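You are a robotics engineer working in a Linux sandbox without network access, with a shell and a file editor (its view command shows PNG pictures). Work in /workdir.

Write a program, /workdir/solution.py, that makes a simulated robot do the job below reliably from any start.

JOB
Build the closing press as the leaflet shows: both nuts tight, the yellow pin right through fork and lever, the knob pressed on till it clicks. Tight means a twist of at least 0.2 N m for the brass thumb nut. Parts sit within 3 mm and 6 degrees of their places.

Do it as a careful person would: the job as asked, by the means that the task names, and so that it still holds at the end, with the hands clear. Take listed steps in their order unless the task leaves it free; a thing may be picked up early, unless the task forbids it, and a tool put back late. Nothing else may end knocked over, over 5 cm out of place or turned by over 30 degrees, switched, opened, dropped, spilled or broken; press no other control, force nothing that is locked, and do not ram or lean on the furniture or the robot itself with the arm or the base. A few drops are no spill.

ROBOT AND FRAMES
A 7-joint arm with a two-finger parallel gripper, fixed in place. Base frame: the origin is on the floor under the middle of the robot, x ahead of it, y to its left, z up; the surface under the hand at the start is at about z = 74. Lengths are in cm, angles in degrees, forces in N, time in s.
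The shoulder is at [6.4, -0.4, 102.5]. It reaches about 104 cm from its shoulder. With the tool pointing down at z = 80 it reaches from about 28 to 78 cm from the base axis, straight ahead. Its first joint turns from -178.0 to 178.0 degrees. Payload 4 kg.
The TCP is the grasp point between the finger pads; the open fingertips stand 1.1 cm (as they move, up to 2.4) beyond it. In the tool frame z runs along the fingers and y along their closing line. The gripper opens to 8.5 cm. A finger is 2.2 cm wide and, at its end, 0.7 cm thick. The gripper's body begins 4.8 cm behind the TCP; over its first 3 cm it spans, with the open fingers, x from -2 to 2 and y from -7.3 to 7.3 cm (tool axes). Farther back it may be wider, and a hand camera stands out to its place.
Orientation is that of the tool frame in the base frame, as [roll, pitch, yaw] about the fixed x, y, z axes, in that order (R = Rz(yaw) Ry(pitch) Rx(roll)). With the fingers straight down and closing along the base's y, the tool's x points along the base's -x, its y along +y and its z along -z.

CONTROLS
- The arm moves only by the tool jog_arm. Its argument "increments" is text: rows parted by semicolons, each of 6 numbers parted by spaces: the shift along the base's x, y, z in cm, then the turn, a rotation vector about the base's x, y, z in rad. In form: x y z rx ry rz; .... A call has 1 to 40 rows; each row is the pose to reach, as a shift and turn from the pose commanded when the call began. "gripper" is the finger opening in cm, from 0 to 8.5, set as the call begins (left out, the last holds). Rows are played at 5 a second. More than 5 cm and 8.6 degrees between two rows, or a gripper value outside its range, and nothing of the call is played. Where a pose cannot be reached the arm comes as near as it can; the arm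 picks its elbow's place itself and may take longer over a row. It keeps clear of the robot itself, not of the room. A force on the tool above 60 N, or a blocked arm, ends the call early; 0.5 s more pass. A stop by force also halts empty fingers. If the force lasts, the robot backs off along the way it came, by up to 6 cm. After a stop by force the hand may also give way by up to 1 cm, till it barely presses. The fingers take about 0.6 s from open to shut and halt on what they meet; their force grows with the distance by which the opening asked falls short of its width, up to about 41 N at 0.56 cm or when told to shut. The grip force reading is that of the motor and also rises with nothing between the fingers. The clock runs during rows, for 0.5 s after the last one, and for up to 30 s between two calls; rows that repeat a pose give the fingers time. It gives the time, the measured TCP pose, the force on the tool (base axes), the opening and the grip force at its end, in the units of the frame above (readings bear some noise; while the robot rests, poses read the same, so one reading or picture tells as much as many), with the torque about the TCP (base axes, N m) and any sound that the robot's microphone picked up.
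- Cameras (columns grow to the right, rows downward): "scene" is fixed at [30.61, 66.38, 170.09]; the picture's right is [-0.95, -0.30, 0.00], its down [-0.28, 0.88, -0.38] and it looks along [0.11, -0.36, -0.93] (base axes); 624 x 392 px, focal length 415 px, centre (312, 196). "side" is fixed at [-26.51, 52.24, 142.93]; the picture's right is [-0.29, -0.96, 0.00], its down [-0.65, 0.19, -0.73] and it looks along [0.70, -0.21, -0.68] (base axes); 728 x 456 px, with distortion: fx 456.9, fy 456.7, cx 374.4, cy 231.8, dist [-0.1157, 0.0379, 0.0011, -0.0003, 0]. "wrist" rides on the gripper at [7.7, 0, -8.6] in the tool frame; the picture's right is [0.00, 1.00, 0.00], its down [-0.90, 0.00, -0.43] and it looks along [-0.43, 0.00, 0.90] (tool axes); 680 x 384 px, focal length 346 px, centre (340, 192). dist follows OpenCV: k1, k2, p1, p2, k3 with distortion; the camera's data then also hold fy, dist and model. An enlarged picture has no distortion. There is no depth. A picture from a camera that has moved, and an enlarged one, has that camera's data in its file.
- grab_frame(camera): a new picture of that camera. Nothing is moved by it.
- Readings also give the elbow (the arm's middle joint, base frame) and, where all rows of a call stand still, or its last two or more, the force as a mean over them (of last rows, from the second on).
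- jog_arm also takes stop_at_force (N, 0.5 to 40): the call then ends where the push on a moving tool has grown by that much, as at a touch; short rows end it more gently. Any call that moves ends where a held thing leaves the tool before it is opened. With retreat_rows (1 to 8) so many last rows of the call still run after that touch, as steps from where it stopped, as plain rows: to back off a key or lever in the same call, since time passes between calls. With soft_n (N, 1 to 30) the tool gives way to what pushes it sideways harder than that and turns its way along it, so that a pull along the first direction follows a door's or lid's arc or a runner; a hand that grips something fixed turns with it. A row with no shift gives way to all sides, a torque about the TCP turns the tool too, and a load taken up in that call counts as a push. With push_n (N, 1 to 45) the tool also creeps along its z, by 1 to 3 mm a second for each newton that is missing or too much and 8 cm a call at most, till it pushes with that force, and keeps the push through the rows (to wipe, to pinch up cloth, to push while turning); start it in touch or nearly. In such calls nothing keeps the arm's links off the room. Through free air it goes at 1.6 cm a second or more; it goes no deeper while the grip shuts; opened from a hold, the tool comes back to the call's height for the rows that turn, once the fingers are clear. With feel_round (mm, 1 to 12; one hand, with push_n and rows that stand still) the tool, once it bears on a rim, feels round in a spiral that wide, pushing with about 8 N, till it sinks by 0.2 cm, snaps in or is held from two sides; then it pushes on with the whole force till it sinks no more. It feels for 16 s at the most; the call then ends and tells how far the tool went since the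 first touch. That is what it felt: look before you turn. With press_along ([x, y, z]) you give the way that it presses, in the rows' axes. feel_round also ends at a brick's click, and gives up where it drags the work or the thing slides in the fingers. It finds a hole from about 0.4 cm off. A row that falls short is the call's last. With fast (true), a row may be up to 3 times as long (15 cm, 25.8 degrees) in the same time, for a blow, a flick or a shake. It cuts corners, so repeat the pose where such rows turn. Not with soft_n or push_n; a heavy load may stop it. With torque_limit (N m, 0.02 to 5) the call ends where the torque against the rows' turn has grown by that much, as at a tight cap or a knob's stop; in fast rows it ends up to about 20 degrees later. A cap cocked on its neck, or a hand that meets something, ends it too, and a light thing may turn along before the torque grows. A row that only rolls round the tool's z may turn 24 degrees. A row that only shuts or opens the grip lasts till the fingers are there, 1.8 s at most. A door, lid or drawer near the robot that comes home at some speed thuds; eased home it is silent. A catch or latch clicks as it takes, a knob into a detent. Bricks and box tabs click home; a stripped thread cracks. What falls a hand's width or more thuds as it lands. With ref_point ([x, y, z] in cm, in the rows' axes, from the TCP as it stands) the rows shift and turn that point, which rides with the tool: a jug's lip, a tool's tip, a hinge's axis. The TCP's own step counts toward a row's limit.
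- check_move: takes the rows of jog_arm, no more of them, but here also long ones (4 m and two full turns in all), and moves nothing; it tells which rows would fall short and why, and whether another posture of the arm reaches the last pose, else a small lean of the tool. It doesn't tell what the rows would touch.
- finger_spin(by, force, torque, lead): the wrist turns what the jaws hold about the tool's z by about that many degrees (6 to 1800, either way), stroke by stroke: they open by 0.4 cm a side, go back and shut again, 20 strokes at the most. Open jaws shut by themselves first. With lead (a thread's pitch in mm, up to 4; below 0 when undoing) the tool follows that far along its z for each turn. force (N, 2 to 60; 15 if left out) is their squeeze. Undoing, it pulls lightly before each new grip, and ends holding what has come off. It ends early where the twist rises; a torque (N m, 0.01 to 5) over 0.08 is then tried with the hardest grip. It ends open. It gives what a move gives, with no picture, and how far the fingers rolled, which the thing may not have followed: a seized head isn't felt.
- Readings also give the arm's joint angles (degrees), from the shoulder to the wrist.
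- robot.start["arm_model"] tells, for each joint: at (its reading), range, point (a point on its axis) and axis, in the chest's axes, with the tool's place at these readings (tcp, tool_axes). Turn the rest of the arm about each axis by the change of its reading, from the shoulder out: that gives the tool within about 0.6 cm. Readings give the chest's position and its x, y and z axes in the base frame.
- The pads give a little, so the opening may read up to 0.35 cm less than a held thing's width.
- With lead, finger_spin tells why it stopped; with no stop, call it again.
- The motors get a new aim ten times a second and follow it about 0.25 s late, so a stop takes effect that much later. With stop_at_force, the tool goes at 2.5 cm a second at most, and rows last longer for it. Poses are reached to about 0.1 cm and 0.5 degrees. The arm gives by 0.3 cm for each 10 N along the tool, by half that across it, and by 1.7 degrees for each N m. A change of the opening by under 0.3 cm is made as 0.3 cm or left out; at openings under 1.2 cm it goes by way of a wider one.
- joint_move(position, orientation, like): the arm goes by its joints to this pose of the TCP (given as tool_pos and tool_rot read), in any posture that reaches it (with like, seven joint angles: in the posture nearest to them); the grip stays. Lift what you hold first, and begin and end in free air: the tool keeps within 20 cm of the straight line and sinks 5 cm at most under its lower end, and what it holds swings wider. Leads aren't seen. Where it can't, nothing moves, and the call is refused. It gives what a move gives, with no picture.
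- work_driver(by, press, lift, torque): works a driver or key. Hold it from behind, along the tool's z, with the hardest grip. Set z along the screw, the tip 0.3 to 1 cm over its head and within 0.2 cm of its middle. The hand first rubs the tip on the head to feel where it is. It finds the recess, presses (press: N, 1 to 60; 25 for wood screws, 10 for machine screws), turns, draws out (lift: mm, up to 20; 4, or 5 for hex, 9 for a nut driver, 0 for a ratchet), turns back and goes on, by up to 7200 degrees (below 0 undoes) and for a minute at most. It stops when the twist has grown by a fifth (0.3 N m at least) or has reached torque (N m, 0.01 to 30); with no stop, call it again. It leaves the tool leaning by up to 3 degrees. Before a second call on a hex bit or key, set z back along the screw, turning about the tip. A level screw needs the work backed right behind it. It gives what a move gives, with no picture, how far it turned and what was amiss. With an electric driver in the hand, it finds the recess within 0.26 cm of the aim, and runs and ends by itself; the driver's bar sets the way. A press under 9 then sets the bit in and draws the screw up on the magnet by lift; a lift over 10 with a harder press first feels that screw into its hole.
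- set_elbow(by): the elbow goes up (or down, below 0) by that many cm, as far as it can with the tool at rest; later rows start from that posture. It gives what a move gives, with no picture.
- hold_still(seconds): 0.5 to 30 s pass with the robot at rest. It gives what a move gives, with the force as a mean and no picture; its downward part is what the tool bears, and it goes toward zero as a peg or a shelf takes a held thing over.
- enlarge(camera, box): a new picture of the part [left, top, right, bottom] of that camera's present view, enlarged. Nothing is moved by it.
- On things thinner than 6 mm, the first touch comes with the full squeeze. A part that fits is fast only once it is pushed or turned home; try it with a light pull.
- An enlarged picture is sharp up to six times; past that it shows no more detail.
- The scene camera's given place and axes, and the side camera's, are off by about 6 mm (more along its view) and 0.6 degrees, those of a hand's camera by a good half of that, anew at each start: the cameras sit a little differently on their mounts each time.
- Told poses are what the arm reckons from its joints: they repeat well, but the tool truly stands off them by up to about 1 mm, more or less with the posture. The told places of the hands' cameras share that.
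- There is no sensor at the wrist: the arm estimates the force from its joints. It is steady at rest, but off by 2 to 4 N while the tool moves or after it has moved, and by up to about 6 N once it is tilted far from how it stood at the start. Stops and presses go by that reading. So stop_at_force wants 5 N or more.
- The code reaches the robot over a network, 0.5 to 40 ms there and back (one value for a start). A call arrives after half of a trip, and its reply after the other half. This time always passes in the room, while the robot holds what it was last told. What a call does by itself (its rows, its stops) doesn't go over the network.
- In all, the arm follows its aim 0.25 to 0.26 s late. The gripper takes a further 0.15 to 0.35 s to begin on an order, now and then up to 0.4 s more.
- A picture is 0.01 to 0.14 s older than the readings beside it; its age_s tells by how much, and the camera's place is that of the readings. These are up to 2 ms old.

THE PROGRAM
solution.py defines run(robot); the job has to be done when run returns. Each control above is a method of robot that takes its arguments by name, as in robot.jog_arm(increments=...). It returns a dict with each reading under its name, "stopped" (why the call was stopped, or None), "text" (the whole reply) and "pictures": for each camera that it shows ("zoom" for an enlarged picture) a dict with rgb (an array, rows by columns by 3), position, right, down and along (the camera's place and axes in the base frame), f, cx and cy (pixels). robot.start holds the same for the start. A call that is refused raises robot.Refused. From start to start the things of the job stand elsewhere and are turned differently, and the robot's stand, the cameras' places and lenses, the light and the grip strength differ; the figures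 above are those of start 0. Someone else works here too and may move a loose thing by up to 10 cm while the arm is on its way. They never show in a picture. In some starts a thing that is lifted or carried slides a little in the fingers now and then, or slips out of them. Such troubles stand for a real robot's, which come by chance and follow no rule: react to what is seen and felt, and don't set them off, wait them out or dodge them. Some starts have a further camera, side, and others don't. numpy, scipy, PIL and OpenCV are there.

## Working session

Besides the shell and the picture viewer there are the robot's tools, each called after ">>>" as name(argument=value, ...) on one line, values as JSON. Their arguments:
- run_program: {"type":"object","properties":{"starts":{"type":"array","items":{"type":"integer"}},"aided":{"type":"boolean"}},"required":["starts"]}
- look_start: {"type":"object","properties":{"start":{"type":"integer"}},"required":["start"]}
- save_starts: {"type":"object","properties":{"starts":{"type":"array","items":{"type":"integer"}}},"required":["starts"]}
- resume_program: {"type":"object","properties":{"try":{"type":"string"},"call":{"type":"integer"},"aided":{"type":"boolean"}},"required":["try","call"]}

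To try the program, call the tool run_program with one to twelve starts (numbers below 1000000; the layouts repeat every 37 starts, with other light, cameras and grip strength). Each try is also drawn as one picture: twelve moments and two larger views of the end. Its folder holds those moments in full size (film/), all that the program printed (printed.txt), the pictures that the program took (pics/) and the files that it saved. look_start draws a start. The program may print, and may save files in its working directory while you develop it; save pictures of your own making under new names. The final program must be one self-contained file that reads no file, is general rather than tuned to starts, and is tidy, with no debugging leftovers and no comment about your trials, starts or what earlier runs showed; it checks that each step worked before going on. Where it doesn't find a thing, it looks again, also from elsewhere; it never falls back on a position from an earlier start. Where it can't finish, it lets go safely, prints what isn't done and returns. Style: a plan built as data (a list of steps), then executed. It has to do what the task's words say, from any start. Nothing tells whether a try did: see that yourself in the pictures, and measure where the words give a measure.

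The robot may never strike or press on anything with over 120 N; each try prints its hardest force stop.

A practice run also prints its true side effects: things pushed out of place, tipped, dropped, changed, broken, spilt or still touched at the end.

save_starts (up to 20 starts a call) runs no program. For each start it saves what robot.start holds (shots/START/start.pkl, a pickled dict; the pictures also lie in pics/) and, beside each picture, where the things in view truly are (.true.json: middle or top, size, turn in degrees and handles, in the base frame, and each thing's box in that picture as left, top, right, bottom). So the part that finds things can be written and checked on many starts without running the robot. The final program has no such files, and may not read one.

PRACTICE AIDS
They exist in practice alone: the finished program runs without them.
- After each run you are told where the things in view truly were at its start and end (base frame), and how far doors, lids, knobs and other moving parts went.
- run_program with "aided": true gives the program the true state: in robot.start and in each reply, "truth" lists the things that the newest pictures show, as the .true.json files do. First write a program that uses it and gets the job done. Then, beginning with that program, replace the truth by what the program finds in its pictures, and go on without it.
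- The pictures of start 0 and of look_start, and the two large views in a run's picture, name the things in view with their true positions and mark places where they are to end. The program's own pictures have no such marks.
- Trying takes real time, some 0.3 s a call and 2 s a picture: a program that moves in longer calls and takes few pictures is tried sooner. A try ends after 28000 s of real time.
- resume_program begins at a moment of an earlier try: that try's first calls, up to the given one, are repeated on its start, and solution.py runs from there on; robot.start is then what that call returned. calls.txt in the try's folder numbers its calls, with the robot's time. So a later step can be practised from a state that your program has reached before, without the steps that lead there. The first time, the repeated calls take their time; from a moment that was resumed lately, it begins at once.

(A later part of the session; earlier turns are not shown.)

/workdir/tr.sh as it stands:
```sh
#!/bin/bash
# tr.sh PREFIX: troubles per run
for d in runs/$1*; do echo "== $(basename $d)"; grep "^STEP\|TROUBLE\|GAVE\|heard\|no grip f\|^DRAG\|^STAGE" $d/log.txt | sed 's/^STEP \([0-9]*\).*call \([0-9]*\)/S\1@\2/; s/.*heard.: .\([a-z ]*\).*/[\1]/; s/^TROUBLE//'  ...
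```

```bash
cd /workdir; cat x/log.py; cat st.sh; cat show.py | head -40; ./st.sh 037_start12 10 150 200
```

```text
import pickle as _pickle, sys as _sys, time as _time, traceback as _tb
np.set_printoptions(precision=2, suppress=True, linewidth=200)
_log = open('log.txt', 'w', buffering=1)
_S = dict(calls=0, pics=0, fits=[], builder=None, truth=None)
def note(*a):
    print(*[np.round(x, 3) if isinstance(x, (float, np.ndarray)) else x for x in a], file=_log)
_KIND = {'brass die': DIE, 'ram bar': RAM, 'black punch': PUNCH, 'blue bridge': BRIDGE, 'push rod': ROD, 'steel lever': LEVER,
         'yellow pivot pin': PIN, 'return spring': SPRING, 'red spacer': SPACER, 'black ball knob': KNOB, 'brass thumb nut': NUT, 'pin rack': RACK}
_CENTRE = {'die': (0, 0, 1.1), 'ram bar': (0, 0, .7), 'punch': (0, 0, 1.9), 'bridge': (0, 1.75, 2.5), 'push rod': (0, 0, 1.95), 'lever': (0, -5.25, 1.35),
           'pin': (0, 0, 1.9), 'spring': (0, 0, 2.25), 'spacer': (0, 0, 1.05), 'knob': (0, 0, 1.25), 'thumb nut': (0, 0, .75), 'rack': (0, 0, 1.15)}
def _truth_of(part, at):
    c = apply(at, _CENTRE[part.name]); T = [t for t in _S['truth'] or [] if _KIND.get(t['name']) is part]
    if not T: return ''
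    t = min(T, key=lambda t: np.linalg.norm(c - t['centre']))
    T = _S['builder'].hand.tool
    if _S['builder'].held and _S['builder'].held.part is part: return f"inhand err {T[:3, :3].T @ (t['centre'] - c)} at {apply(inv(T), t['centre']).round(2)} tilt {t.get('tilt')}"
    return f"truth-fit {np.round(t['centre'] - c, 2)} tilt {t.get('tilt')} yaw {t.get('yaw')}"
class _Robot:
    def __init__(s, r): s.r = r; s.start = r.start; s.Refused = r.Refused
    def __getattr__(s, n):
        def f(**k):
            r = getattr(s.r, n)(**k); _S['calls'] += 1
            if r.get('truth'): _S['truth'] = r['truth']
            if n == 'enlarge': _S['pics'] += 1
            elif n != 'check_move':
                who = '<'.join(fr.name for fr in _tb.extract_stack()[-2:-7:-1] if fr.name not in ('jog', 'move', 'call', 'run', 'f', '_run', '_do_step'))
                extra = {a: (np.round(b, 2).tolist()) for a, b in k.items() if a not in ('increments', 'like', 'orientation', 'press_along')}
                std = ('stopped', 'text', 'time_s', 'tool_pos', 'tool_rot', 'wrist_force', 'moment', 'width', 'grasp_force', 'joint angles', 'elbow', 'truth', 'pictures', 'chest position', 'chest axes', 'mean force', "joints allow a turn about the tool's z of")
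                odd = {a: b for a, b in r.items() if a not in std and not a.startswith('stopped in')}
                if ('look' not in who and 'travel' not in who) or r['stopped'] or r.get('heard') or abs(r['joint angles'][2]) > 60:
                    note(f"  #{_S['calls']} t{r['time_s']:.0f} {n if n != 'jog_arm' else ''} {who} {extra or ''} p{r['tool_pos']} F{r['wrist_force']} w{r['width']} q3={r['joint angles'][2]:.0f} q7={r['joint angles'][6]:.0f}", (r['stopped'] or '').replace("the force on the tool changed by as much as was asked; the commanded pose now lies on the row's line, as far along as the tool got", 'touch'), odd or '')
            return r
        return f
_View_init = View.__init__
def _vi(s, *a, **k): _View_init(s, *a, **k); s.number = _S['pics']
View.__init__ = _vi
_fit_body = fit_body
def _name(solids): return next((p for p in [BASE] + PLAINEST_FIRST if p.solids is solids), None)
def fit_body(views, body, spread, others=(), rounds=2, pivot=None):
    fit = _fit_body(views, body, spread, others, rounds, pivot)
    who = _sys._getframe(1).f_code.co_name; who = _sys._getframe(2).f_code.co_name if who == '<genexpr>' else who; part = _name(body.solids)
    if who != 'calibrate' and not any(fr.name == 'candidates' for fr in _tb.extract_stack()[-5:]):
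        pv = pose(body.pose[:3, 3]) if pivot is None else pivot; d = inv(pv) @ fit.pose @ inv(body.pose) @ pv
        note(f" fit{len(_S['fits'])} {who} {part and part.name} score {fit.score:.2f} n{fit.count} d{d[:3, 3].round(2)} r{turn_of(d).round(1)}", _truth_of(part, fit.pose) if part and part is not BASE else '')
        _S['fits'].append(dict(who=who, part=part and part.name, pics=[v.number for v in views], cams=[v.pose for v in views], grey=views[0].grey, pose=body.pose, spread=spread, pivot=pivot, fit=tuple(fit),
                               others=[((_name(o.solids).name if _name(o.solids) else _S['builder'].hand.opening), o.pose) for o in others]))
    return fit
_B_init = Builder.__init__
def _bi(s, r, p): _B_init(s, r, p); _S['builder'] = s
Builder.__init__ = _bi
_best = best_grip
def best_grip(thing, around, *a):
    t = _time.process_time(); g = _best(thing, around, *a)
    who = _sys._getframe(2).f_code.co_name
    if who not in ('fetch', 'shift', 'prepare'): return g
    if g: note(' grip', who, thing.part.name, 'cost %.0f' % g.cost, 'pick', np.hstack(twist_and_lean(g.tool))[:3].round(), 'place', np.hstack(twist_and_lean(g.seat @ inv(g.in_hand)))[:3].round(), 'r', np.linalg.norm((g.tool[:3, 3] - SHOULDER_AT)[:2]), len(around), 'cpu', _time.process_time() - t)
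    else: note(' no grip', who, thing.part.name); _pickle.dump((thing.part.name, thing.pose, around), open('nogrip.pkl', 'wb'))
    return g
_T_init = Trouble.__init__
def _ti(s, *a): note('TROUBLE', *a); Exception.__init__(s, *a)
Trouble.__init__ = _ti
_PARTS = {p.name: p for p in [BASE] + PLAINEST_FIRST}
def _dump(b, tag):
    th = lambda L: [(t.part.name, t.pose) for t in L]
    _pickle.dump(dict(call=_S['calls'], frame=b.bench.frame, built=th(b.bench.built), loose=th(b.bench.loose), mount=b.hand.mount, grey=b.hand.grey, ceiling=b.hand.ceiling, aim=b.hand.aim,
                      held=b.held and th([b.held]), width=b.hand.holding), open(f'state_{tag}.pkl', 'wb'))
def _restore(b, run, tag):
    d = _pickle.load(open(f'/workdir/runs/{run}/state_{tag}.pkl', 'rb')); th = lambda L: [Thing(_PARTS[n], p) for n, p in L]
    b.bench.frame, b.bench.built, b.bench.loose = d['frame'], th(d['built']), th(d['loose'])
    b.hand.mount, b.hand.grey, b.hand.ceiling, b.hand.aim = d['mount'], d['grey'], d['ceiling'], d['aim']
    b.held = d['held'] and th(d['held'])[0]; b.hand.holding = b.held and d['width']; _S['calls'] = d['call']
_do = Builder.do
def _do_step(b, step):
    index = [s is step for s in PLAN].index(True)
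    note('STEP', index, step.name, 'call', _S['calls']); _dump(b, index); _do(b, step); _dump(b, index + 1); note('DONE', index, 'call', _S['calls'])
Builder.do = _do_step
_G_init = GiveUp.__init__
def _gi(s, *a): note('GAVE UP', *a); Exception.__init__(s, *a)
GiveUp.__init__ = _gi
_drag = best_drag
def best_drag(thing, around, table):
    w = _drag(thing, around, table); note('DRAG', thing.part.name, w and w[1]); return w
_clear = Bench.clearing
def _cl(s, part):
    r = _clear(s, part); note('STAGE', part.name, apply(inv(s.frame), r[0][:3, 3])); return r
Bench.clearing = _cl
_run = run
def run(robot):
    t = _time.time()
    try: _run(_Robot(robot))
    except (Trouble, GiveUp) as e: print('Trouble', e); note('GAVE UP', e)
    finally:
        b = _S['builder']
        _pickle.dump(dict(pics=_S["pics"], fits=_S["fits"], frame=b.bench.frame, mount=b.hand.mount), open('fits.pkl', 'wb'))
        print('real', round(_time.time() - t), 'cpu', round(_time.process_time()), 'pics', _S['pics'])
#!/bin/bash
# st.sh RUN STEP [lines] [width]
sed -n "/^STEP $2 /,/^DONE $2 /p" /workdir/runs/$1/log.txt | grep -v "#.* line_up<\|let_go<\|travel<look\|#.* take<\|#.* hover<\|grip<pinch\|pinch<\|^DONE\|fit.* measure\|grip shift.* cost 10 " | sed 's/<do_step//g; s/  */ /g; s/stop_at_force/saf/; s/ q3=.*q7=[-0-9]*//; s/; the commanded pose is now the measured one//; s/, /,/g; s/ cpu .*//' | cut -c1-${4:-150} | head -${3:-30}
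"""show.py run idx... : overlays of logged fits"""
from dev import *
PARTS={p.name:p for p in [BASE]+PLAINEST_FIRST}
def fingers_body(w,P):
    h=Hand.__new__(Hand); h.opening=w; h.tool=P; return h.fingers()
def getfit(run,i):
    D=pickle.load(open(f'/workdir/runs/{run}/fits.pkl','rb')); f=D['fits'][i]
    fs=sorted(glob.glob(f'/workdir/runs/{run}/pics/*zoom.png'),key=lambda s:int(os.path.basename(s).split('_')[0]))
    V=[]
    for n,c in zip(f['pics'],f['cams']):
        v=load(fs[n-1+(len(fs)-D.get("pics",len(fs)))],None,f['grey']); v.pose=c; V.append(v)
    O=[Body(PARTS[n].solids,p) if isinstance(n,str) else fingers_body(n,p) for n,p in f['others']]
    return f,V,O,PARTS[f['part']]
if __name__=='__main__':
    run=sys.argv[1]; ims=[];lab=[]
    for a in sys.argv[2:]:
        if '_' in a: run=a; continue
        f,V,O,part=getfit(run,int(a))
        for v in V: ims.append(draw(v,[Body(part.solids,f['fit'][0])],O)); lab.append(f"{run} {a} {f['who']} {f['fit'][1]:.2f}")
    mont(ims,3,'/workdir/v/a.png',1,lab)
STEP 10 push rod into the bridge call 518
 grip fetch push rod cost 36 pick [31. -0. -0.] place [ 0. -0. -0.] r 69.275 19961
 fit215 hover push rod score 0.92 n353 d[ 0.02 -0.01 0. ] r[0. 0. 0.] truth-fit [0.04 0.01 0.01] tilt 0 yaw 119.0
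 fit216 hover push rod score 0.93 n354 d[0.02 0.01 0.04] r[0. 0. 0.] truth-fit [ 0.04 -0.01 -0.03] tilt 0 yaw 119.0
 fit217 check_hold push rod score 0.83 n324 d[-0.01 -0.01 -0.01] r[0.7 0.1 0. ] inhand err [ 0.03 0.03 -0.06] at [ 0.02 -0. 3.07] tilt 1
 fit218 check_hold push rod score 0.84 n322 d[ 0.06 -0.01 -0.1 ] r[ 0.8 -0.2 0. ] inhand err [-0.03 0.03 0.03] at [ 0.02 -0. 3.07] tilt 1
 #532 t1334 _tr<line_up<insert<do p[52.62,44.65,97.55] F[-0.1,-0.4,0.6] w1.22 
 #533 t1336 _tr<line_up<insert<do {'gripper': 8.5} p[46.64,40.19,97.57] F[0.5,-0.2,1.1] w8.51 
DROPPED push rod [ 0.1 0.4 20.4]
TROUBLE test drop
 fit219 host_in bridge score 0.82 n393 d[-0.1 -0.06 -0.1 ] r[ 0. 0. -0.] truth-fit [ 0.12 -0.03 0.05] tilt 0 yaw -45.0
 fit220 host_in bridge score 0.86 n420 d[ 0.02 -0.06 -0.04] r[ 0. 0. -0.] truth-fit [ 0.03 0.05 -0.01] tilt 0 yaw -45.0
 fit221 inspect push rod score 0.43 n104 d[ 0.11 0.06 -0.61] r[-1.2 1.4 0. ] truth-fit [4.07 2.95 6.61] tilt 0 yaw 99.0
 fit222 inspect push rod score 0.24 n149 d[ 0.08 0.06 -0. ] r[-1. -0.2 0. ] truth-fit [4.05 2.93 5.2 ] tilt 0 yaw 99.0
 fit223 inspect push rod score 0.23 n166 d[-0.02 0.06 -0.02] r[-1.3 -1.1 -0. ] truth-fit [3.98 2.86 4.42] tilt 0 yaw 99.0
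 fit224 inspect push rod score 0.31 n186 d[ 0.13 0.1 -0.2 ] r[-0.9 1.6 0. ] truth-fit [4.06 2.99 3.8 ] tilt 0 yaw 99.0
verdict None
 no grip fetch push rod
 no grip shift push rod
DRAG push rod None
TROUBLE the fingers have no room at the push rod
 no grip fetch push rod
 no grip shift push rod
DRAG push rod [5.2 3. 0. ]
 fit249 hover push rod score 0.40 n286 d[-0.03 0. 0. ] r[-0. 0. -0.7] truth-fit [31.11 2.97 14.46] tilt 0 yaw 99.0
 fit250 hover push rod score 0.40 n286 d[-0.03 0. 0. ] r[ 0. -0. -0.8] truth-fit [31.11 2.97 14.46] tilt 0 yaw 99.0
 #607 t1511 drag<shift<fetch {'saf': 7} p[19.2,39.8,78.48] F[-0.6,0.1,0.3] w0.0 
 #608 t1512 drag<shift<fetch p[19.19,39.81,78.35] F[-0.8,-0.9,5.5] w0.0 
 #609 t1518 drag<shift<fetch {'saf': 12} p[24.32,42.86,78.39] F[-2.9,-0.2,5.7] w0.0 
 no grip fetch push rod
 grip shift push rod cost 9 pick [43. -0. -0.] place [43. -0. -0.] r 45.204 16727
STAGE push rod [ 19.25 -17.25 0. ]
 #642 t1576 travel<_tr<hover<pinch {'gripper': 2.2} p[24.97,40.06,80.64] F[-0.8,1.3,-0.7] w2.17 
 fit255 hover push rod score 0.47 n308 d[ 0.04 -0.09 0. ] r[-0. -0. -0.] truth-fit [26.17 0.22 14.5 ] tilt 0 yaw 99.0
 fit256 hover push rod score 0.56 n316 d[ 0.17 -0.52 0.03] r[ 0. -0. -0.1] truth-fit [26.03 0.65 14.47] tilt 0 yaw 99.0
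 fit257 check_hold push rod score 0.45 n320 d[-0.02 -0.02 0. ] r[ 0.9 -0. -0.2] inhand err [ 5.05 24.9 -14.17] at [ 5.58 24.86 -11.02] tilt 0
 fit258 check_hold push rod score 0.49 n321 d[-0.1 -0.01 0.08] r[ 1.6 7.3 -0. ] inhand err [ 4.94 24.91 -14.17] at [ 5.58 24.86 -11.02] tilt 0
 fit259 check_hold push rod score 0.18 n320 d[0. 0. 0.] r[-0. 0. 0.] inhand err [-28.14 -10.05 9.01] at [-27.61 -10.09 12.16] tilt 0
 fit260 check_hold push rod score 0.23 n284 d[ 0.04 -0. 0.06] r[-1.1 4.3 0.6] inhand err [-28.3 -10.08 8.99] at [-27.61 -10.09 12.16] tilt 0
 #652 t1592 set_down<shift<fetch p[48.2,12.5,79.9] F[-0.1,0.3,-1.3] w1.22 
 #653 t1594 set_down<shift<fetch {'saf': 7} p[48.18,12.46,78.64] F[-1.6,1.0,-1.8] w1.22 
 no grip fetch push rod
 no grip shift push rod
DRAG push rod [4.83 1.29 0. ]
 fit281 hover push rod score 0.32 n345 d[-0.03 -0.02 0. ] r[ 0. 0. -2.3] truth-fit [ 3.49 25.92 14.28] tilt 0 yaw 99.0
 fit282 hover push rod score 0.35 n343 d[-0.09 0.14 -0. ] r[ 0. 0. -2.4] truth-fit [ 3.54 25.76 14.28] tilt 0 yaw 99.0
TROUBLE the push rod is no longer where it was
 no grip fetch push rod
 no grip shift push rod
DRAG push rod [4.83 1.29 0. ]
 fit291 hover push rod score 0.33 n346 d[-0.01 -0.01 0. ] r[ 0. 0. -2.2] truth-fit [ 3.46 25.92 14.28] tilt 0 yaw 99.0
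 fit292 hover push rod score 0.35 n344 d[-0.06 0.15 0. ] r[-0. 0. -2.4] truth-fit [ 3.52 25.77 14.28] tilt 0 yaw 99.0
TROUBLE the push rod is no longer where it was
 no grip fetch push rod
 no grip shift push rod
DRAG push rod [4.83 1.29 0. ]
 fit297 hover push rod score 0.34 n347 d[-0.01 -0.01 0. ] r[ 0. -0. -2.2] truth-fit [ 3.46 25.91 14.27] tilt 0 yaw 99.0
 fit298 hover push rod score 0.34 n347 d[-0.01 -0.01 0. ] r[ 0. 0. -2.3] truth-fit [ 3.45 25.92 14.27] tilt 0 yaw 99.0
 #744 t1786 drag<shift<fetch {'saf': 7} p[46.9,16.91,78.81] F[-1.1,0.8,1.0] w0.0 
 #745 t1787 drag<shift<fetch p[46.84,16.88,78.52] F[0.5,0.7,3.7] w0.0 
 #746 t1792 drag<shift<fetch {'saf': 12} p[51.72,18.21,78.51] F[-1.3,-0.6,4.9] w0.0 
 no grip fetch push rod
 no grip shift push rod
DRAG push rod [6. 0. 0.]
 fit311 hover push rod score 0.35 n320 d[-0.11 0.11 0. ] r[ 0. -0. -1.] truth-fit [-0.52 24.76 14.28] tilt 0 yaw 99.0
 fit312 hover push rod score 0.35 n320 d[-0.11 0.12 -0. ] r[-0. 0. -1.1] truth-fit [-0.52 24.76 14.28] tilt 0 yaw 99.0
 #794 t1890 drag<shift<fetch {'saf': 7} p[50.85,18.07,78.74] F[-2.2,-0.2,-0.2] w0.0 
 #795 t1891 drag<shift<fetch p[50.87,18.06,78.52] F[-0.6,0.0,4.0] w0.0 
 #796 t1897 drag<shift<fetch {'saf': 12} p[56.81,18.03,78.46] F[-2.3,0.0,3.6] w0.0 
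 no grip fetch push rod
STAGE push rod [-24.5 -17.75 0. ]
 fit317 hover push rod score 0.45 n364 d[-0.03 0. -0. ] r[-0. 0. 1.5] truth-fit [-5.95 25.21 14.32] tilt 0 yaw 99.0
 fit318 hover push rod score 0.52 n364 d[-0.14 0.16 -0.01] r[0. 0. 1.8] truth-fit [-5.84 25.05 14.33] tilt 0 yaw 99.0
TROUBLE the push rod is no longer where it was
 no grip fetch push rod
 grip shift push rod cost 9 pick [-74. -0. 0.] place [ 104. -163. -43.] r 53.592 19017
STAGE push rod [-24.5 -17.75 0. ]
 fit323 hover push rod score 0.66 n310 d[ 0.12 -0.15 0. ] r[-0. -0. -0.1] truth-fit [-5.97 25.23 14.36] tilt 0 yaw 99.0
 fit324 hover push rod score 0.65 n314 d[ 0.12 -0.16 0.04] r[-0. -0. 0.] truth-fit [-5.97 25.24 14.32] tilt 0 yaw 99.0
 fit325 check_hold push rod score 0.49 n325 d[-0.15 -0.01 -0.01] r[ 0.5 -0.1 -0.1] inhand err [25.67 9.03 10.33] at [26.14 9. 13.4 ] tilt 0
 fit326 check_hold push rod score 0.57 n352 d[-0.06 0. 0.26] r[ 0.8 5. -0.5] inhand err [25.45 9.03 10.13] at [26.14 9. 13.4 ] tilt 0
 #871 t2028 travel<_tr<set_down<shift p[31.77,40.75,97.61] F[0.0,1.5,-1.1] w0.0 stopped in row 24: the held thing left the tool 
TROUBLE the part slipped out of the fingers
 no grip fetch push rod
 no grip shift push rod
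DRAG push rod None
TROUBLE the fingers have no room at the push rod
 no grip fetch push rod
 no grip shift push rod
DRAG push rod [-2.5 -4.33 0. ]
 fit343 hover push rod score 0.30 n233 d[0.2 0.05 0. ] r[ 0. -0. 0.9] truth-fit [ 3.45 -22.65 15.84] tilt 0 yaw 99.0
 fit344 hover push rod score 0.40 n244 d[ 0.35 0.13 -0. ] r[-0. -0. -1.9] truth-fit [ 3.29 -22.73 15.84] tilt 0 yaw 99.0
TROUBLE the push rod is no longer where it was
 no grip fetch push rod
 no grip shift push rod
DRAG push rod None
TROUBLE the fingers have no room at the push rod
 no grip fetch push rod
 no grip shift push rod
DRAG push rod None
TROUBLE the fingers have no room at the push rod
 no grip fetch push rod
 no grip shift push rod
DRAG push rod None
TROUBLE the fingers have no room at the push rod
GAVE UP the push rod does not go into its place
```

```bash
cd /workdir; ./tr.sh 037 160 | grep -A14 "start26" | head -30; for s in 1 2; do ./st.sh 037_start26 $s 45 170; done; cat ex.py; cat sub.py
```

```text
== 037_start26
 STAGE push rod [-27.5 -20. 0. ]; S1@118; [thud]; test drop; S2@170; [thud]; the part slipped out of the fingers; no grip fetch spring; DRAG spring [-5.2 3. 0. 

== 037_start3
 S2@99; STAGE spring [-26. -15.25 0. ]; S4@230; [thud]; test drop; no grip fetch punch; STAGE punch [-17.75 -15.75 0. ]; no grip fetch punch; STAGE punch [ -7.5

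== 037_start7
 S4@157; [thud]; test drop; no grip fetch punch; STAGE punch [ 6.25 -12. 0. ]; no grip fetch punch; STAGE punch [ -7. -20.25 0. ]; S7@354; [thud]; test drop; S1

STEP 1 left spring call 118
 grip fetch spring cost 35 pick [-1. -0. 0.] place [ 1. -0. -0.] r 50.923 11386
 fit25 hover spring score 0.99 n385 d[ 0. -0.02 0. ] r[0. 0. 0.] truth-fit [ 0.08 0.03 -0.13] tilt 0 yaw -45.0
 fit26 hover spring score 0.99 n385 d[-0. -0.03 0. ] r[0. 0. 0.] truth-fit [ 0.09 0.05 -0.13] tilt 0 yaw -45.0
 fit27 check_hold spring score 1.00 n386 d[-0. 0. -0.] r[-0. 0. -0.] inhand err [0.08 0. 0.05] at [0.08 0. 3.08] tilt 0
 fit28 check_hold spring score 0.99 n386 d[-0.01 0. -0.01] r[-0. 0.3 0. ] inhand err [0.08 0. 0.06] at [0.08 0. 3.08] tilt 0
 #133 t235 _tr<line_up<insert<do p[41.18,36.7,92.14] F[-1.0,-2.6,-0.4] w1.81 
 #134 t236 _tr<line_up<insert<do {'gripper': 8.5} p[41.21,39.57,97.02] F[-1.6,0.3,0.2] w8.53 {'heard': 'thud'}
DROPPED spring [ 6.7 -8.8 19.9]
TROUBLE test drop
 fit29 host_in base score 0.92 n523 d[ 0.02 -0.09 0. ] r[ 0. 0. -0.] 
 fit30 host_in base score 0.96 n441 d[ 0.1 0.05 -0. ] r[ 0. 0. -0.1] 
 fit31 inspect spring score 0.24 n169 d[-0. -0.01 0.04] r[-0.1 0.2 -0. ] truth-fit [-10.02 12.89 -1.75] tilt 0 yaw 107.0
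 fit32 inspect spring score 0.23 n174 d[ 0.05 -0. -0.15] r[-0.1 0. 0. ] truth-fit [-10. 12.93 -2.36] tilt 0 yaw 107.0
 fit33 inspect spring score 0.10 n165 d[-0.02 -0.02 0.07] r[ 0.1 -0.4 -0. ] truth-fit [-10.02 12.86 -3.38] tilt 0 yaw 107.0
 fit34 inspect spring score 0.14 n175 d[-0.01 0. -0. ] r[-0.1 -0.1 -0. ] truth-fit [-10.03 12.88 -4.11] tilt 0 yaw 107.0
 fit35 inspect spring score 0.20 n197 d[-0.1 0.02 0.46] r[-0.3 -1.5 0. ] truth-fit [-10.09 12.82 -5.37] tilt 0 yaw 107.0
 fit36 inspect spring score 0.19 n196 d[-0.02 0. 0.06] r[-0.1 -0.3 0. ] truth-fit [-10.04 12.87 -5.77] tilt 0 yaw 107.0
 fit37 inspect spring score 0.15 n204 d[ 0. -0. -0.08] r[ 0. 0.1 -0. ] truth-fit [-10.02 12.89 -6.43] tilt 0 yaw 107.0
 fit38 inspect spring score 0.11 n209 d[-0. -0. 0.08] r[-0. -0. -0.] truth-fit [-10.02 12.89 -7.4 ] tilt 0 yaw 107.0
 fit39 inspect spring score 0.12 n239 d[-0.02 -0.01 0.31] r[ 0. -0.1 -0. ] truth-fit [-10.03 12.86 -8.43] tilt 0 yaw 107.0
 fit40 inspect spring score 0.22 n241 d[-0.02 -0.01 0.26] r[ 0.1 -0.3 -0. ] truth-fit [-10.03 12.87 -9.17] tilt 0 yaw 107.0
 fit41 inspect spring score 0.19 n242 d[ 0. 0.01 -0.18] r[-0.1 0.2 -0. ] truth-fit [-10.03 12.9 -9.53] tilt 0 yaw 107.0
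 fit42 inspect spring score 0.14 n247 d[ 0.01 -0. -0.15] r[-0.1 -0.1 -0. ] truth-fit [-10.02 12.9 -10.36] tilt 0 yaw 107.0
 fit43 inspect spring score 0.14 n254 d[ 0. 0. -0.07] r[-0.1 0. -0. ] truth-fit [-10.03 12.9 -11.25] tilt 0 yaw 107.0
 fit44 inspect spring score 0.22 n465 d[-0.01 -0.01 0.21] r[ 0.1 -0.1 -0. ] truth-fit [-10.02 12.88 -12.32] tilt 0 yaw 107.0
 fit45 inspect spring score 0.29 n485 d[-0.01 -0.02 0.32] r[ 0.2 -0.1 -0. ] truth-fit [-10.02 12.87 -13.23] tilt 0 yaw 107.0
verdict None
 grip fetch spring cost 35 pick [-16. -0. 0.] place [ 1. -0. -0.] r 51.072 11378
 fit50 hover spring score 0.99 n386 d[ 0. -0.02 0. ] r[0. 0. 0.] truth-fit [ 0.07 0.04 -0.13] tilt 0 yaw -44.0
 fit51 hover spring score 0.99 n386 d[ 0.01 -0.05 0. ] r[0. 0. 0.] truth-fit [ 0.07 0.07 -0.14] tilt 0 yaw -44.0
 fit52 check_hold spring score 0.98 n296 d[-0. 0. -0.] r[-0. -0. 0.] inhand err [0.12 0.01 0.14] at [0.12 0.02 3.17] tilt 1
 fit53 check_hold spring score 0.99 n297 d[0.03 0. 0.02] r[-0.2 -0.9 -0. ] inhand err [0.11 0.01 0.12] at [0.12 0.02 3.17] tilt 1
 fit54 check_hold spring score 0.99 n295 d[-0. 0. -0.] r[-0. 0. -0.] inhand err [0.15 0.07 0.1 ] at [0.15 0.07 3.13] tilt 1
 fit55 check_hold spring score 0.99 n296 d[0.01 0. 0.01] r[-0.3 0.5 0. ] inhand err [0.13 0.06 0.09] at [0.15 0.07 3.13] tilt 1
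 fit56 host_in base score 0.95 n569 d[-0.01 0.04 0.01] r[ 0. 0. -0.] 
 #161 t290 advance<work_in<insert {'saf': 7} p[38.83,54.35,87.5] F[1.4,-0.9,1.3] w1.68 
 #162 t299 advance<work_in<insert {'saf': 7} p[38.77,54.41,82.67] F[-2.6,-1.1,2.4] w1.68 
 #163 t300 advance<work_in<insert {'saf': 7} p[38.83,54.42,82.41] F[-1.5,-2.3,1.2] w1.68 
left 1.461
 fit57 host_in base score 0.94 n518 d[-0.03 -0.09 -0.07] r[ 0. 0. -0.] 
 fit58 host_in base score 0.92 n390 d[ 0.04 -0.01 0.03] r[ 0. 0. -0.] 
 fit59 inspect spring score 0.83 n172 d[0.02 0.02 0.14] r[-0.1 0.4 0. ] truth-fit [ 0.07 0.02 -0.25] tilt 0 yaw -12.0
verdict (array([ 0.01,-0.03,0.14]),np.float64(0.37305357083258567))
STEP 2 right spring call 170
 grip fetch spring cost 41 pick [ 4. -0. -0.] place [-4. -0. 0.] r 70.972 9389
 fit62 hover spring score 1.00 n385 d[0.01 0. 0. ] r[0. 0. 0.] truth-fit [ 0.05 0.06 -0.14] tilt 0 yaw 107.0
 fit63 hover spring score 1.00 n385 d[ 0.02 0.02 -0. ] r[0. 0. 0.] truth-fit [ 0.05 0.05 -0.14] tilt 0 yaw 107.0
 fit64 check_hold spring score 0.99 n382 d[ 0. -0. 0.] r[ 0. -0. -0.] inhand err [ 0.08 -0.01 0.18] at [ 0.08 -0.01 3.21] tilt 0
 fit65 check_hold spring score 0.99 n369 d[ 0.01 -0. 0.01] r[ 0.1 -0.6 0. ] inhand err [ 0.09 -0.01 0.17] at [ 0.08 -0.01 3.21] tilt 0
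 #184 t337 travel<_tr<line_up<insert p[45.84,47.62,96.55] F[-0.8,-0.8,0.7] w0.0 stopped in row 19: the held thing left the tool {'heard': 'thud'}
TROUBLE the part slipped out of the fingers
 fit66 host_in base score 0.93 n350 d[-0.05 -0.07 -0.04] r[ 0. 0. -0.1] 
 fit67 host_in base score 0.96 n464 d[ 0.04 -0. 0.01] r[ 0. 0. -0.] 
 fit68 inspect spring score 0.29 n167 d[-0.03 -0.03 0.08] r[-0.2 0.1 -0. ] truth-fit [-3.12 3.91 1.2 ] tilt 0 yaw 74.0
 fit69 inspect spring score 0.25 n173 d[ 0.03 0.03 -0.08] r[-0.1 -0.1 -0. ] truth-fit [-3.12 4. 0.57] tilt 0 yaw 74.0
 fit70 inspect spring score 0.21 n178 d[0.01 0.02 0.01] r[-0.1 -0.1 0. ] truth-fit [-3.13 3.97 -0.33] tilt 0 yaw 74.0
 fit71 inspect spring score 0.19 n180 d[ 0.03 -0.03 0.01] r[ 0.3 -0.1 0. ] truth-fit [-3.08 3.95 -1.12] tilt 0 yaw 74.0
 fit72 inspect spring score 0.23 n200 d[-0.02 -0.06 0.32] r[ 0.7 -0.2 -0. ] truth-fit [-3.09 3.9 -2.24] tilt 0 yaw 74.0
 fit73 inspect spring score 0.32 n202 d[-0. -0.06 0.1 ] r[ 0.6 -0.2 -0. ] truth-fit [-3.08 3.91 -2.81] tilt 0 yaw 74.0
 fit74 inspect spring score 0.24 n204 d[ 0.03 0.01 -0.27] r[0. 0.7 0. ] truth-fit [-3.1 3.98 -3.24] tilt 0 yaw 74.0
 fit75 inspect spring score 0.16 n208 d[-0.01 -0.01 -0.09] r[0.4 0.1 0. ] truth-fit [-3.12 3.94 -4.22] tilt 0 yaw 74.0
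 fit76 inspect spring score 0.12 n216 d[ 0.01 0. -0.05] r[-0. 0. -0.] truth-fit [-3.12 3.96 -5.06] tilt 0 yaw 74.0
 fit77 inspect spring score 0.22 n238 d[-0.02 -0. 0.16] r[ 0. -0.1 -0. ] truth-fit [-3.13 3.94 -6.07] tilt 0 yaw 74.0
 fit78 inspect spring score 0.20 n246 d[-0.01 -0.01 0.02] r[-0.3 0.2 0. ] truth-fit [-3.12 3.94 -6.73] tilt 0 yaw 74.0
 fit79 inspect spring score 0.11 n247 d[ 0.02 -0. -0.23] r[ 0.2 0.1 -0. ] truth-fit [-3.1 3.97 -7.28] tilt 0 yaw 74.0
 fit80 inspect spring score 0.08 n460 d[-0.01 0.01 0.15] r[-0.1 -0. -0. ] truth-fit [-3.13 3.95 -8.46] tilt 0 yaw 74.0
 fit81 inspect spring score 0.10 n466 d[-0. 0.01 0.13] r[-0.1 -0.1 0. ] truth-fit [-3.13 3.96 -9.24] tilt 0 yaw 74.0
 fit82 inspect spring score 0.12 n467 d[ 0. -0. -0.02] r[ 0. 0. -0.] truth-fit [-3.12 3.95 -9.89] tilt 0 yaw 74.0
verdict None
 no grip fetch spring
 no grip shift spring
DRAG spring [-5.2 3. 0. ]
 fit91 hover spring score 0.53 n315 d[ 0. -0. 0.] r[0. 0. 0.] truth-fit [-4.56 16.37 2.88] tilt 0 yaw 74.0
 fit92 hover spring score 0.53 n332 d[ 0.05 0.03 -0. ] r[0. 0. 0.] truth-fit [-4.61 16.33 2.89] tilt 0 yaw 74.0
 #232 t450 drag<shift<fetch {'saf': 7} p[48.04,34.23,80.18] F[-2.1,-1.6,3.8] w0.0 
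 #233 t451 drag<shift<fetch p[48.05,34.24,80.18] F[-3.5,-2.8,9.8] w0.0 
 #234 t456 drag<shift<fetch {'saf': 12} p[42.86,37.3,79.76] F[-0.6,-1.6,1.3] w0.0 
GAVE UP the spring is not to be seen
"""ex.py RUN:step[:k] ...: the three views of the k-th exam in a step (last by default)"""
from dd import *
import show
rows=[]
for a in sys.argv[1:]:
    run,step,*k=a.split(':'); t=open(f'runs/{run}/log.txt').read()
    m=re.search(rf'^STEP {step} .*?(?=^STEP|\Z)',t,re.S|re.M)[0]
    ids=[int(i) for i in re.findall(r' fit(\d+) measure',m)]; D=info(run)
    G={}
    for i in ids: G[tuple(D['fits'][i]['pics'])]=i
    ids=list(G.values()); f,V,O,part=show.getfit(run,ids[int(k[0]) if k else -1]); P=apply(f['fit'][0],part.middle)
    rows.append([crop(v,P,7,250) for v in V]); print(a,len(ids),apply(inv(D['frame']),P).round(1),round(angle_between(f['fit'][0][:3,2],Z)),round(f['fit'][1],2))
sheet([rows[i]+(rows[i+1] if i+1<len(rows) else []) for i in range(0,len(rows),2)])
def sub(f,a,b):
    f='/workdir/'+f; s=open(f).read(); assert s.count(a)==1,(f,s.count(a),a); open(f,'w').write(s.replace(a,b))
def cut(f,a,e,b=''):
    f='/workdir/'+f; s=open(f).read(); i=s.index(a); j=s.index(e,i+1) if e else len(s); open(f,'w').write(s[:i]+b+s[j:])
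G,M,V,S,H,B,R,U,L=['src/10_geom.py','src/20_models.py','src/30_vision.py','src/35_spot.py','src/40_hand.py','src/50_bench.py','src/60_grip.py','src/70_build.py','x/log.py']
```

```bash
cd /workdir; cat t_id.py; cat dd.py; cat dev.py | head -60; cat x/drop2.py; cat res.sh; cat fin.py
```

```text
"""t_id.py PREFIX [part]: offline identify() on the first exam after each drop, where the part is in two views"""
from dd import *
import time
def bench_for(run,e):
    D=info(run); b=Bench.__new__(Bench); b.frame=D['frame']; b.built=[Thing(BASE,b.frame)]; b.loose=[]; b.hint=None
    f=f"/workdir/runs/{run}/exam_{e['pic']}.pkl"
    if os.path.exists(f):
        bu,lo,th=[[Thing(PARTS[n],p) for n,p in L] for L in pickle.load(open(f,'rb'))]
        b.built=bu; b.loose=[o for o in lo if o.part is not th[0].part or gap(o.pose,th[0].pose)[0]>1]; return b,th[0]
    part=PARTS[e['part']]; return b,Thing(part,b.frame@pose([*e['asked'][:2],0])@part.rests[0])
if __name__=='__main__':
  for run in RUNS(sys.argv[1]):
    for e in exams(run):
        if len(sys.argv)>2 and e['part'] not in sys.argv[2:]: continue
        b,th=bench_for(run,e); V=[view(run,e['pic']+k) for k in range(3)]
        n=[sum(v.shows(v.project(apply(b.frame,t[0])),20) for v in V) for t in e['truth']]
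        if max(n)<2: continue
        t0=time.time(); s,f=b.identify(V,th,True); c=apply(inv(b.frame),middle_of(f)); t=min(e['truth'],key=lambda t:np.linalg.norm(c-t[0])); tilt=angle_between(f.pose[:3,2],Z)
        ok=s>=.55 and np.linalg.norm(c-t[0])<0.45 and (f.part is PIN or min(abs(tilt-t[1]),abs(180-tilt-t[1]) if f.part.flip else 99)<8)
        if not ok or len(sys.argv)>2: print(run[4:],e['part'],'OK' if ok else 'BAD',f'{s:.2f}',c.round(1),round(tilt),e['truth'],n,f'{time.time()-t0:.0f}s',flush=True)
"""helpers for drop-test runs: exams(run) -> list of dict(part, views, truth...)"""
from dev import *
import re, ast
PARTS={p.name:p for p in [BASE]+PLAINEST_FIRST}
_C={}
def info(run):
    if run not in _C:
        D=pickle.load(open(f'/workdir/runs/{run}/fits.pkl','rb'))
        D['files']=sorted(glob.glob(f'/workdir/runs/{run}/pics/*zoom.png'),key=lambda s:int(os.path.basename(s).split('_')[0]))
        D.setdefault('grey',[f['grey'] for f in D['fits'] if f['grey'] is not None][0]); _C[run]=D
    return _C[run]
def view(run,n):
    D=info(run); return load(D['files'][n-1+len(D['files'])-D['pics']],D['mount'],D['grey'])
def exams(run,first_only=True):
    out=[];after=False
    for l in open(f'/workdir/runs/{run}/log.txt'):
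        if l.startswith('DROPPED'): after=True
        m=re.match(r'EXAM (.*) pics (\d+) asked \[(.*?)\] found (.*) truth (.*)',l)
        if m and (after or not first_only):
            out.append(dict(run=run,part=m[1],pic=int(m[2]),asked=np.array(m[3].split(),float),found=ast.literal_eval(m[4]),truth=ast.literal_eval(m[5]))); after=False
    return out
def crop(v,p,cm=4,size=200):
    c=v.project(p); r=cm*v.scale(p); k=size/(2*r)
    M=np.array([[k,0,size/2-k*c[0]],[0,k,size/2-k*c[1]]]); return cv2.warpAffine(v.rgb[:,:,::-1],M,(size,size),flags=cv2.INTER_CUBIC)
def sheet(rows,f='/workdir/v/a.png'):
    w=max(sum(i.shape[1] for i in r) for r in rows)
    cv2.imwrite(f,np.vstack([np.pad(np.hstack(r),((0,0),(0,w-sum(i.shape[1] for i in r)),(0,0))) for r in rows]))
RUNS=lambda p:sorted(os.path.basename(d) for d in glob.glob(f'/workdir/runs/{p}*'))
import glob,json,pickle,os,sys
import numpy as np
np.set_printoptions(precision=3,suppress=True,linewidth=170)
for _f in sorted(glob.glob('/workdir/src/*.py')): exec(compile(open(_f).read(),_f,'exec'))
from mont import mont
def loadpic(f):
    j=json.load(open(f[:-3]+'json')); j['rgb']=cv2.imread(f)[:,:,::-1].copy(); return j
def load(f,mount=None,grey=None): return View(loadpic(f),mount,grey)
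def draw(view,bodies,others=(),k=1,im=None,col=(0,255,255)):
    if im is None: im=cv2.resize(view.rgb[:,:,::-1],None,fx=k,fy=k,interpolation=cv2.INTER_CUBIC)
    for b in bodies:
        e=Edges(view,b,others,3)
        if not len(e.points): continue
        o,w=e.match(np.zeros(len(e.points)),1.6)
        for p,ww in zip(e.pixels,w):
            cv2.circle(im,tuple(np.rint(((p+0.5)*k-0.5)*8).astype(int).tolist()),7,col if ww>0.2 else (255,0,255),-1,cv2.LINE_AA,3)
    return im
import inspect
def shape_fit(views,fn,P,pspread,mount=None,fixed=(),sig=0.1,iters=5,others=(),per_view=0.02):
    allp={k:v.default for k,v in inspect.signature(fn).parameters.items()}
    names=[k for k in allp if k not in fixed]
    d=np.array([allp[k] for k in names],float); ps=np.maximum(np.array(pspread,float),1e-5)
    nv=len(views); offs=np.zeros((nv,3)); cams=[v.pose for v in views]
    mk=lambda d: fn(**{**allp,**dict(zip(names,d))})
    for it in range(iters):
        S=mk(d);E=[];J=[];idx=[]
        for k,v in enumerate(views):
            v.pose=shifted(cams[k],offs[k]); e=Edges(v,Body(S,P),others,8,900)
            if not len(e.points): continue
            eye=apply(inv(P),v.eye); step=max(3/v.scale(P[:3,3]),sum(s.half.sum() for s in S if s.drawn)*3/900)
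            al=lambda S:np.vstack([s.outline(eye,step)[0] for s in S if s.drawn])
            A=al(S); j=np.array([np.argmin(np.abs(A-p).sum(1)) for p in e.points]); cols=[]
            for h in np.eye(len(d))*1e-6:
                B=al(mk(d+h)); sg=1
                if len(B)!=len(A): B=al(mk(d-h)); sg=-1
                cols.append(sg*(B[j]-A[j])/1e-6 if len(B)==len(A) else 0*A[j])
            E.append(e);idx.append(k);J.append(np.stack(cols,-1))
        def travel(x):
            P2=P@pose(x[:3],x[3:6]); o=x[6+len(d):].reshape(-1,3)
            return [((e.view.project(apply(P2,e.points+j@x[6:6+len(d)]),shifted(cams[k],offs[k]+o[k]))-e.pixels)*e.normals).sum(1) for e,j,k in zip(E,J,idx)]
        sp=np.r_[ps,np.full(len(d),sig),np.full(3*nv,max(per_view,1e-5))]
        x=refine(E,travel,np.zeros(len(sp)),sp,(4,3,2,1.5,1) if it<2 else (1.5,1,0.8))
        P=P@pose(x[:3],x[3:6]); d=d+x[6:6+len(d)]; offs+=x[6+len(d):].reshape(-1,3)
    for k,v in enumerate(views): v.pose=shifted(cams[k],offs[k])
    print({k:round(float(a),3) for k,a in zip(names,d)},' pose',P[:3,3],turn_of(P))
    return mk(d),P
KIND={'brass die':DIE,'ram bar':RAM,'black punch':PUNCH,'blue bridge':BRIDGE,'push rod':ROD,'steel lever':LEVER,'yellow pivot pin':PIN,'return spring':SPRING,'red spacer':SPACER,'black ball knob':KNOB,'brass thumb nut':NUT}
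def truth_pose(t,z=74.0):
    k=KIND[t['name']]; P=pose([*t['centre'][:2],z],t['yaw']*Z)
    if k is BRIDGE: P=P@pose(-1.75*Y)
    if k is LEVER: P=P@pose(5.25*Y)
    if k is PIN: P=P@PIN.rests[0]
    return P
def survey_of(run):
    S=pickle.load(open(f'/workdir/runs/{run}/state.pkl','rb'))
    fs=sorted(glob.glob(f'/workdir/runs/{run}/pics/*zoom.png'))
    S['views']=[load(f,S['mount']) for f in fs[-12:]]; S['cal']=[load(f,S['mount']) for f in fs[-19:-13]]
    g=np.median([np.median(v.tones(v.project(apply(S['frame'],[(x,y,1.6) for x in(-3,0,3) for y in(-3,3)]))),0) for v in S['cal']],0)
    for v in S['views']+S['cal']: v.grey=g
    S['parts']=[(KIND[t['name']],truth_pose(t,S['frame'][2,3])) for t in S['truth'] if t['name'] in KIND]
_travel = Hand.travel
_D = dict(rng=None, steps=set())
def _tr(hand, goal, **k):
    b = _S['builder']; index = len(b.bench.built) - 1
    if _D['rng'] is None:
        _D['rng'] = np.random.default_rng(int(abs(hand.robot.start['tool_pos'][0]) * 100) + SEED)
        _D['steps'] = set(_D['rng'].choice(POOL, DROPS, replace=False).tolist()); note('WILL DROP', _D['steps'])
    if b.held and index in _D['steps'] and _sys._getframe(1).f_code.co_name == 'line_up':
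        _D['steps'].discard(index); path = hand.route(goal); n = min(int(_D['rng'].integers(3, 9)), len(path) - 4)
        hand.jog(path[:n]); width, hand.holding = hand.holding, None
        hand.jog(path[n:n + 3], gripper=WIDE_OPEN); hand.holding = width; hand.opening = 0
        note('DROPPED', b.held.part.name, apply(inv(b.bench.frame), middle_of(b.carried())).round(1)); hand.jog = _once(hand)
        raise Trouble('test drop')
    return _travel(hand, goal, **k)
def _once(hand):
    def jog(*a, **k):
        del hand.jog; return hand.jog(*a, **k)
    return jog
Hand.travel = _tr
#!/bin/bash
# res.sh RUN FROM TO [extra files]: build a program that goes on from step FROM of that run
cd /workdir; echo "RUN, FROM, TO = '$1', $2, $3" > x/arg.py; r=$1; f=$2; shift 3; ./build.sh x/log.py x/arg.py x/res.py "$@" >/dev/null
python3 -c "import pickle; print('call', pickle.load(open('runs/$r/state_$f.pkl','rb'))['call'])"
"""fin.py PREFIX: per run, steps done and what gave up"""
import sys,glob,re
for d in sorted(glob.glob(f'runs/{sys.argv[1]}*')):
    t=open(d+'/log.txt').read()
    print(d[5:],'done',len(re.findall('^DONE',t,re.M)),re.findall('^GAVE UP.*',t,re.M),re.findall(r'^DROPPED (.*?) \[',t,re.M),'slips',t.count('slipped out'))
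```

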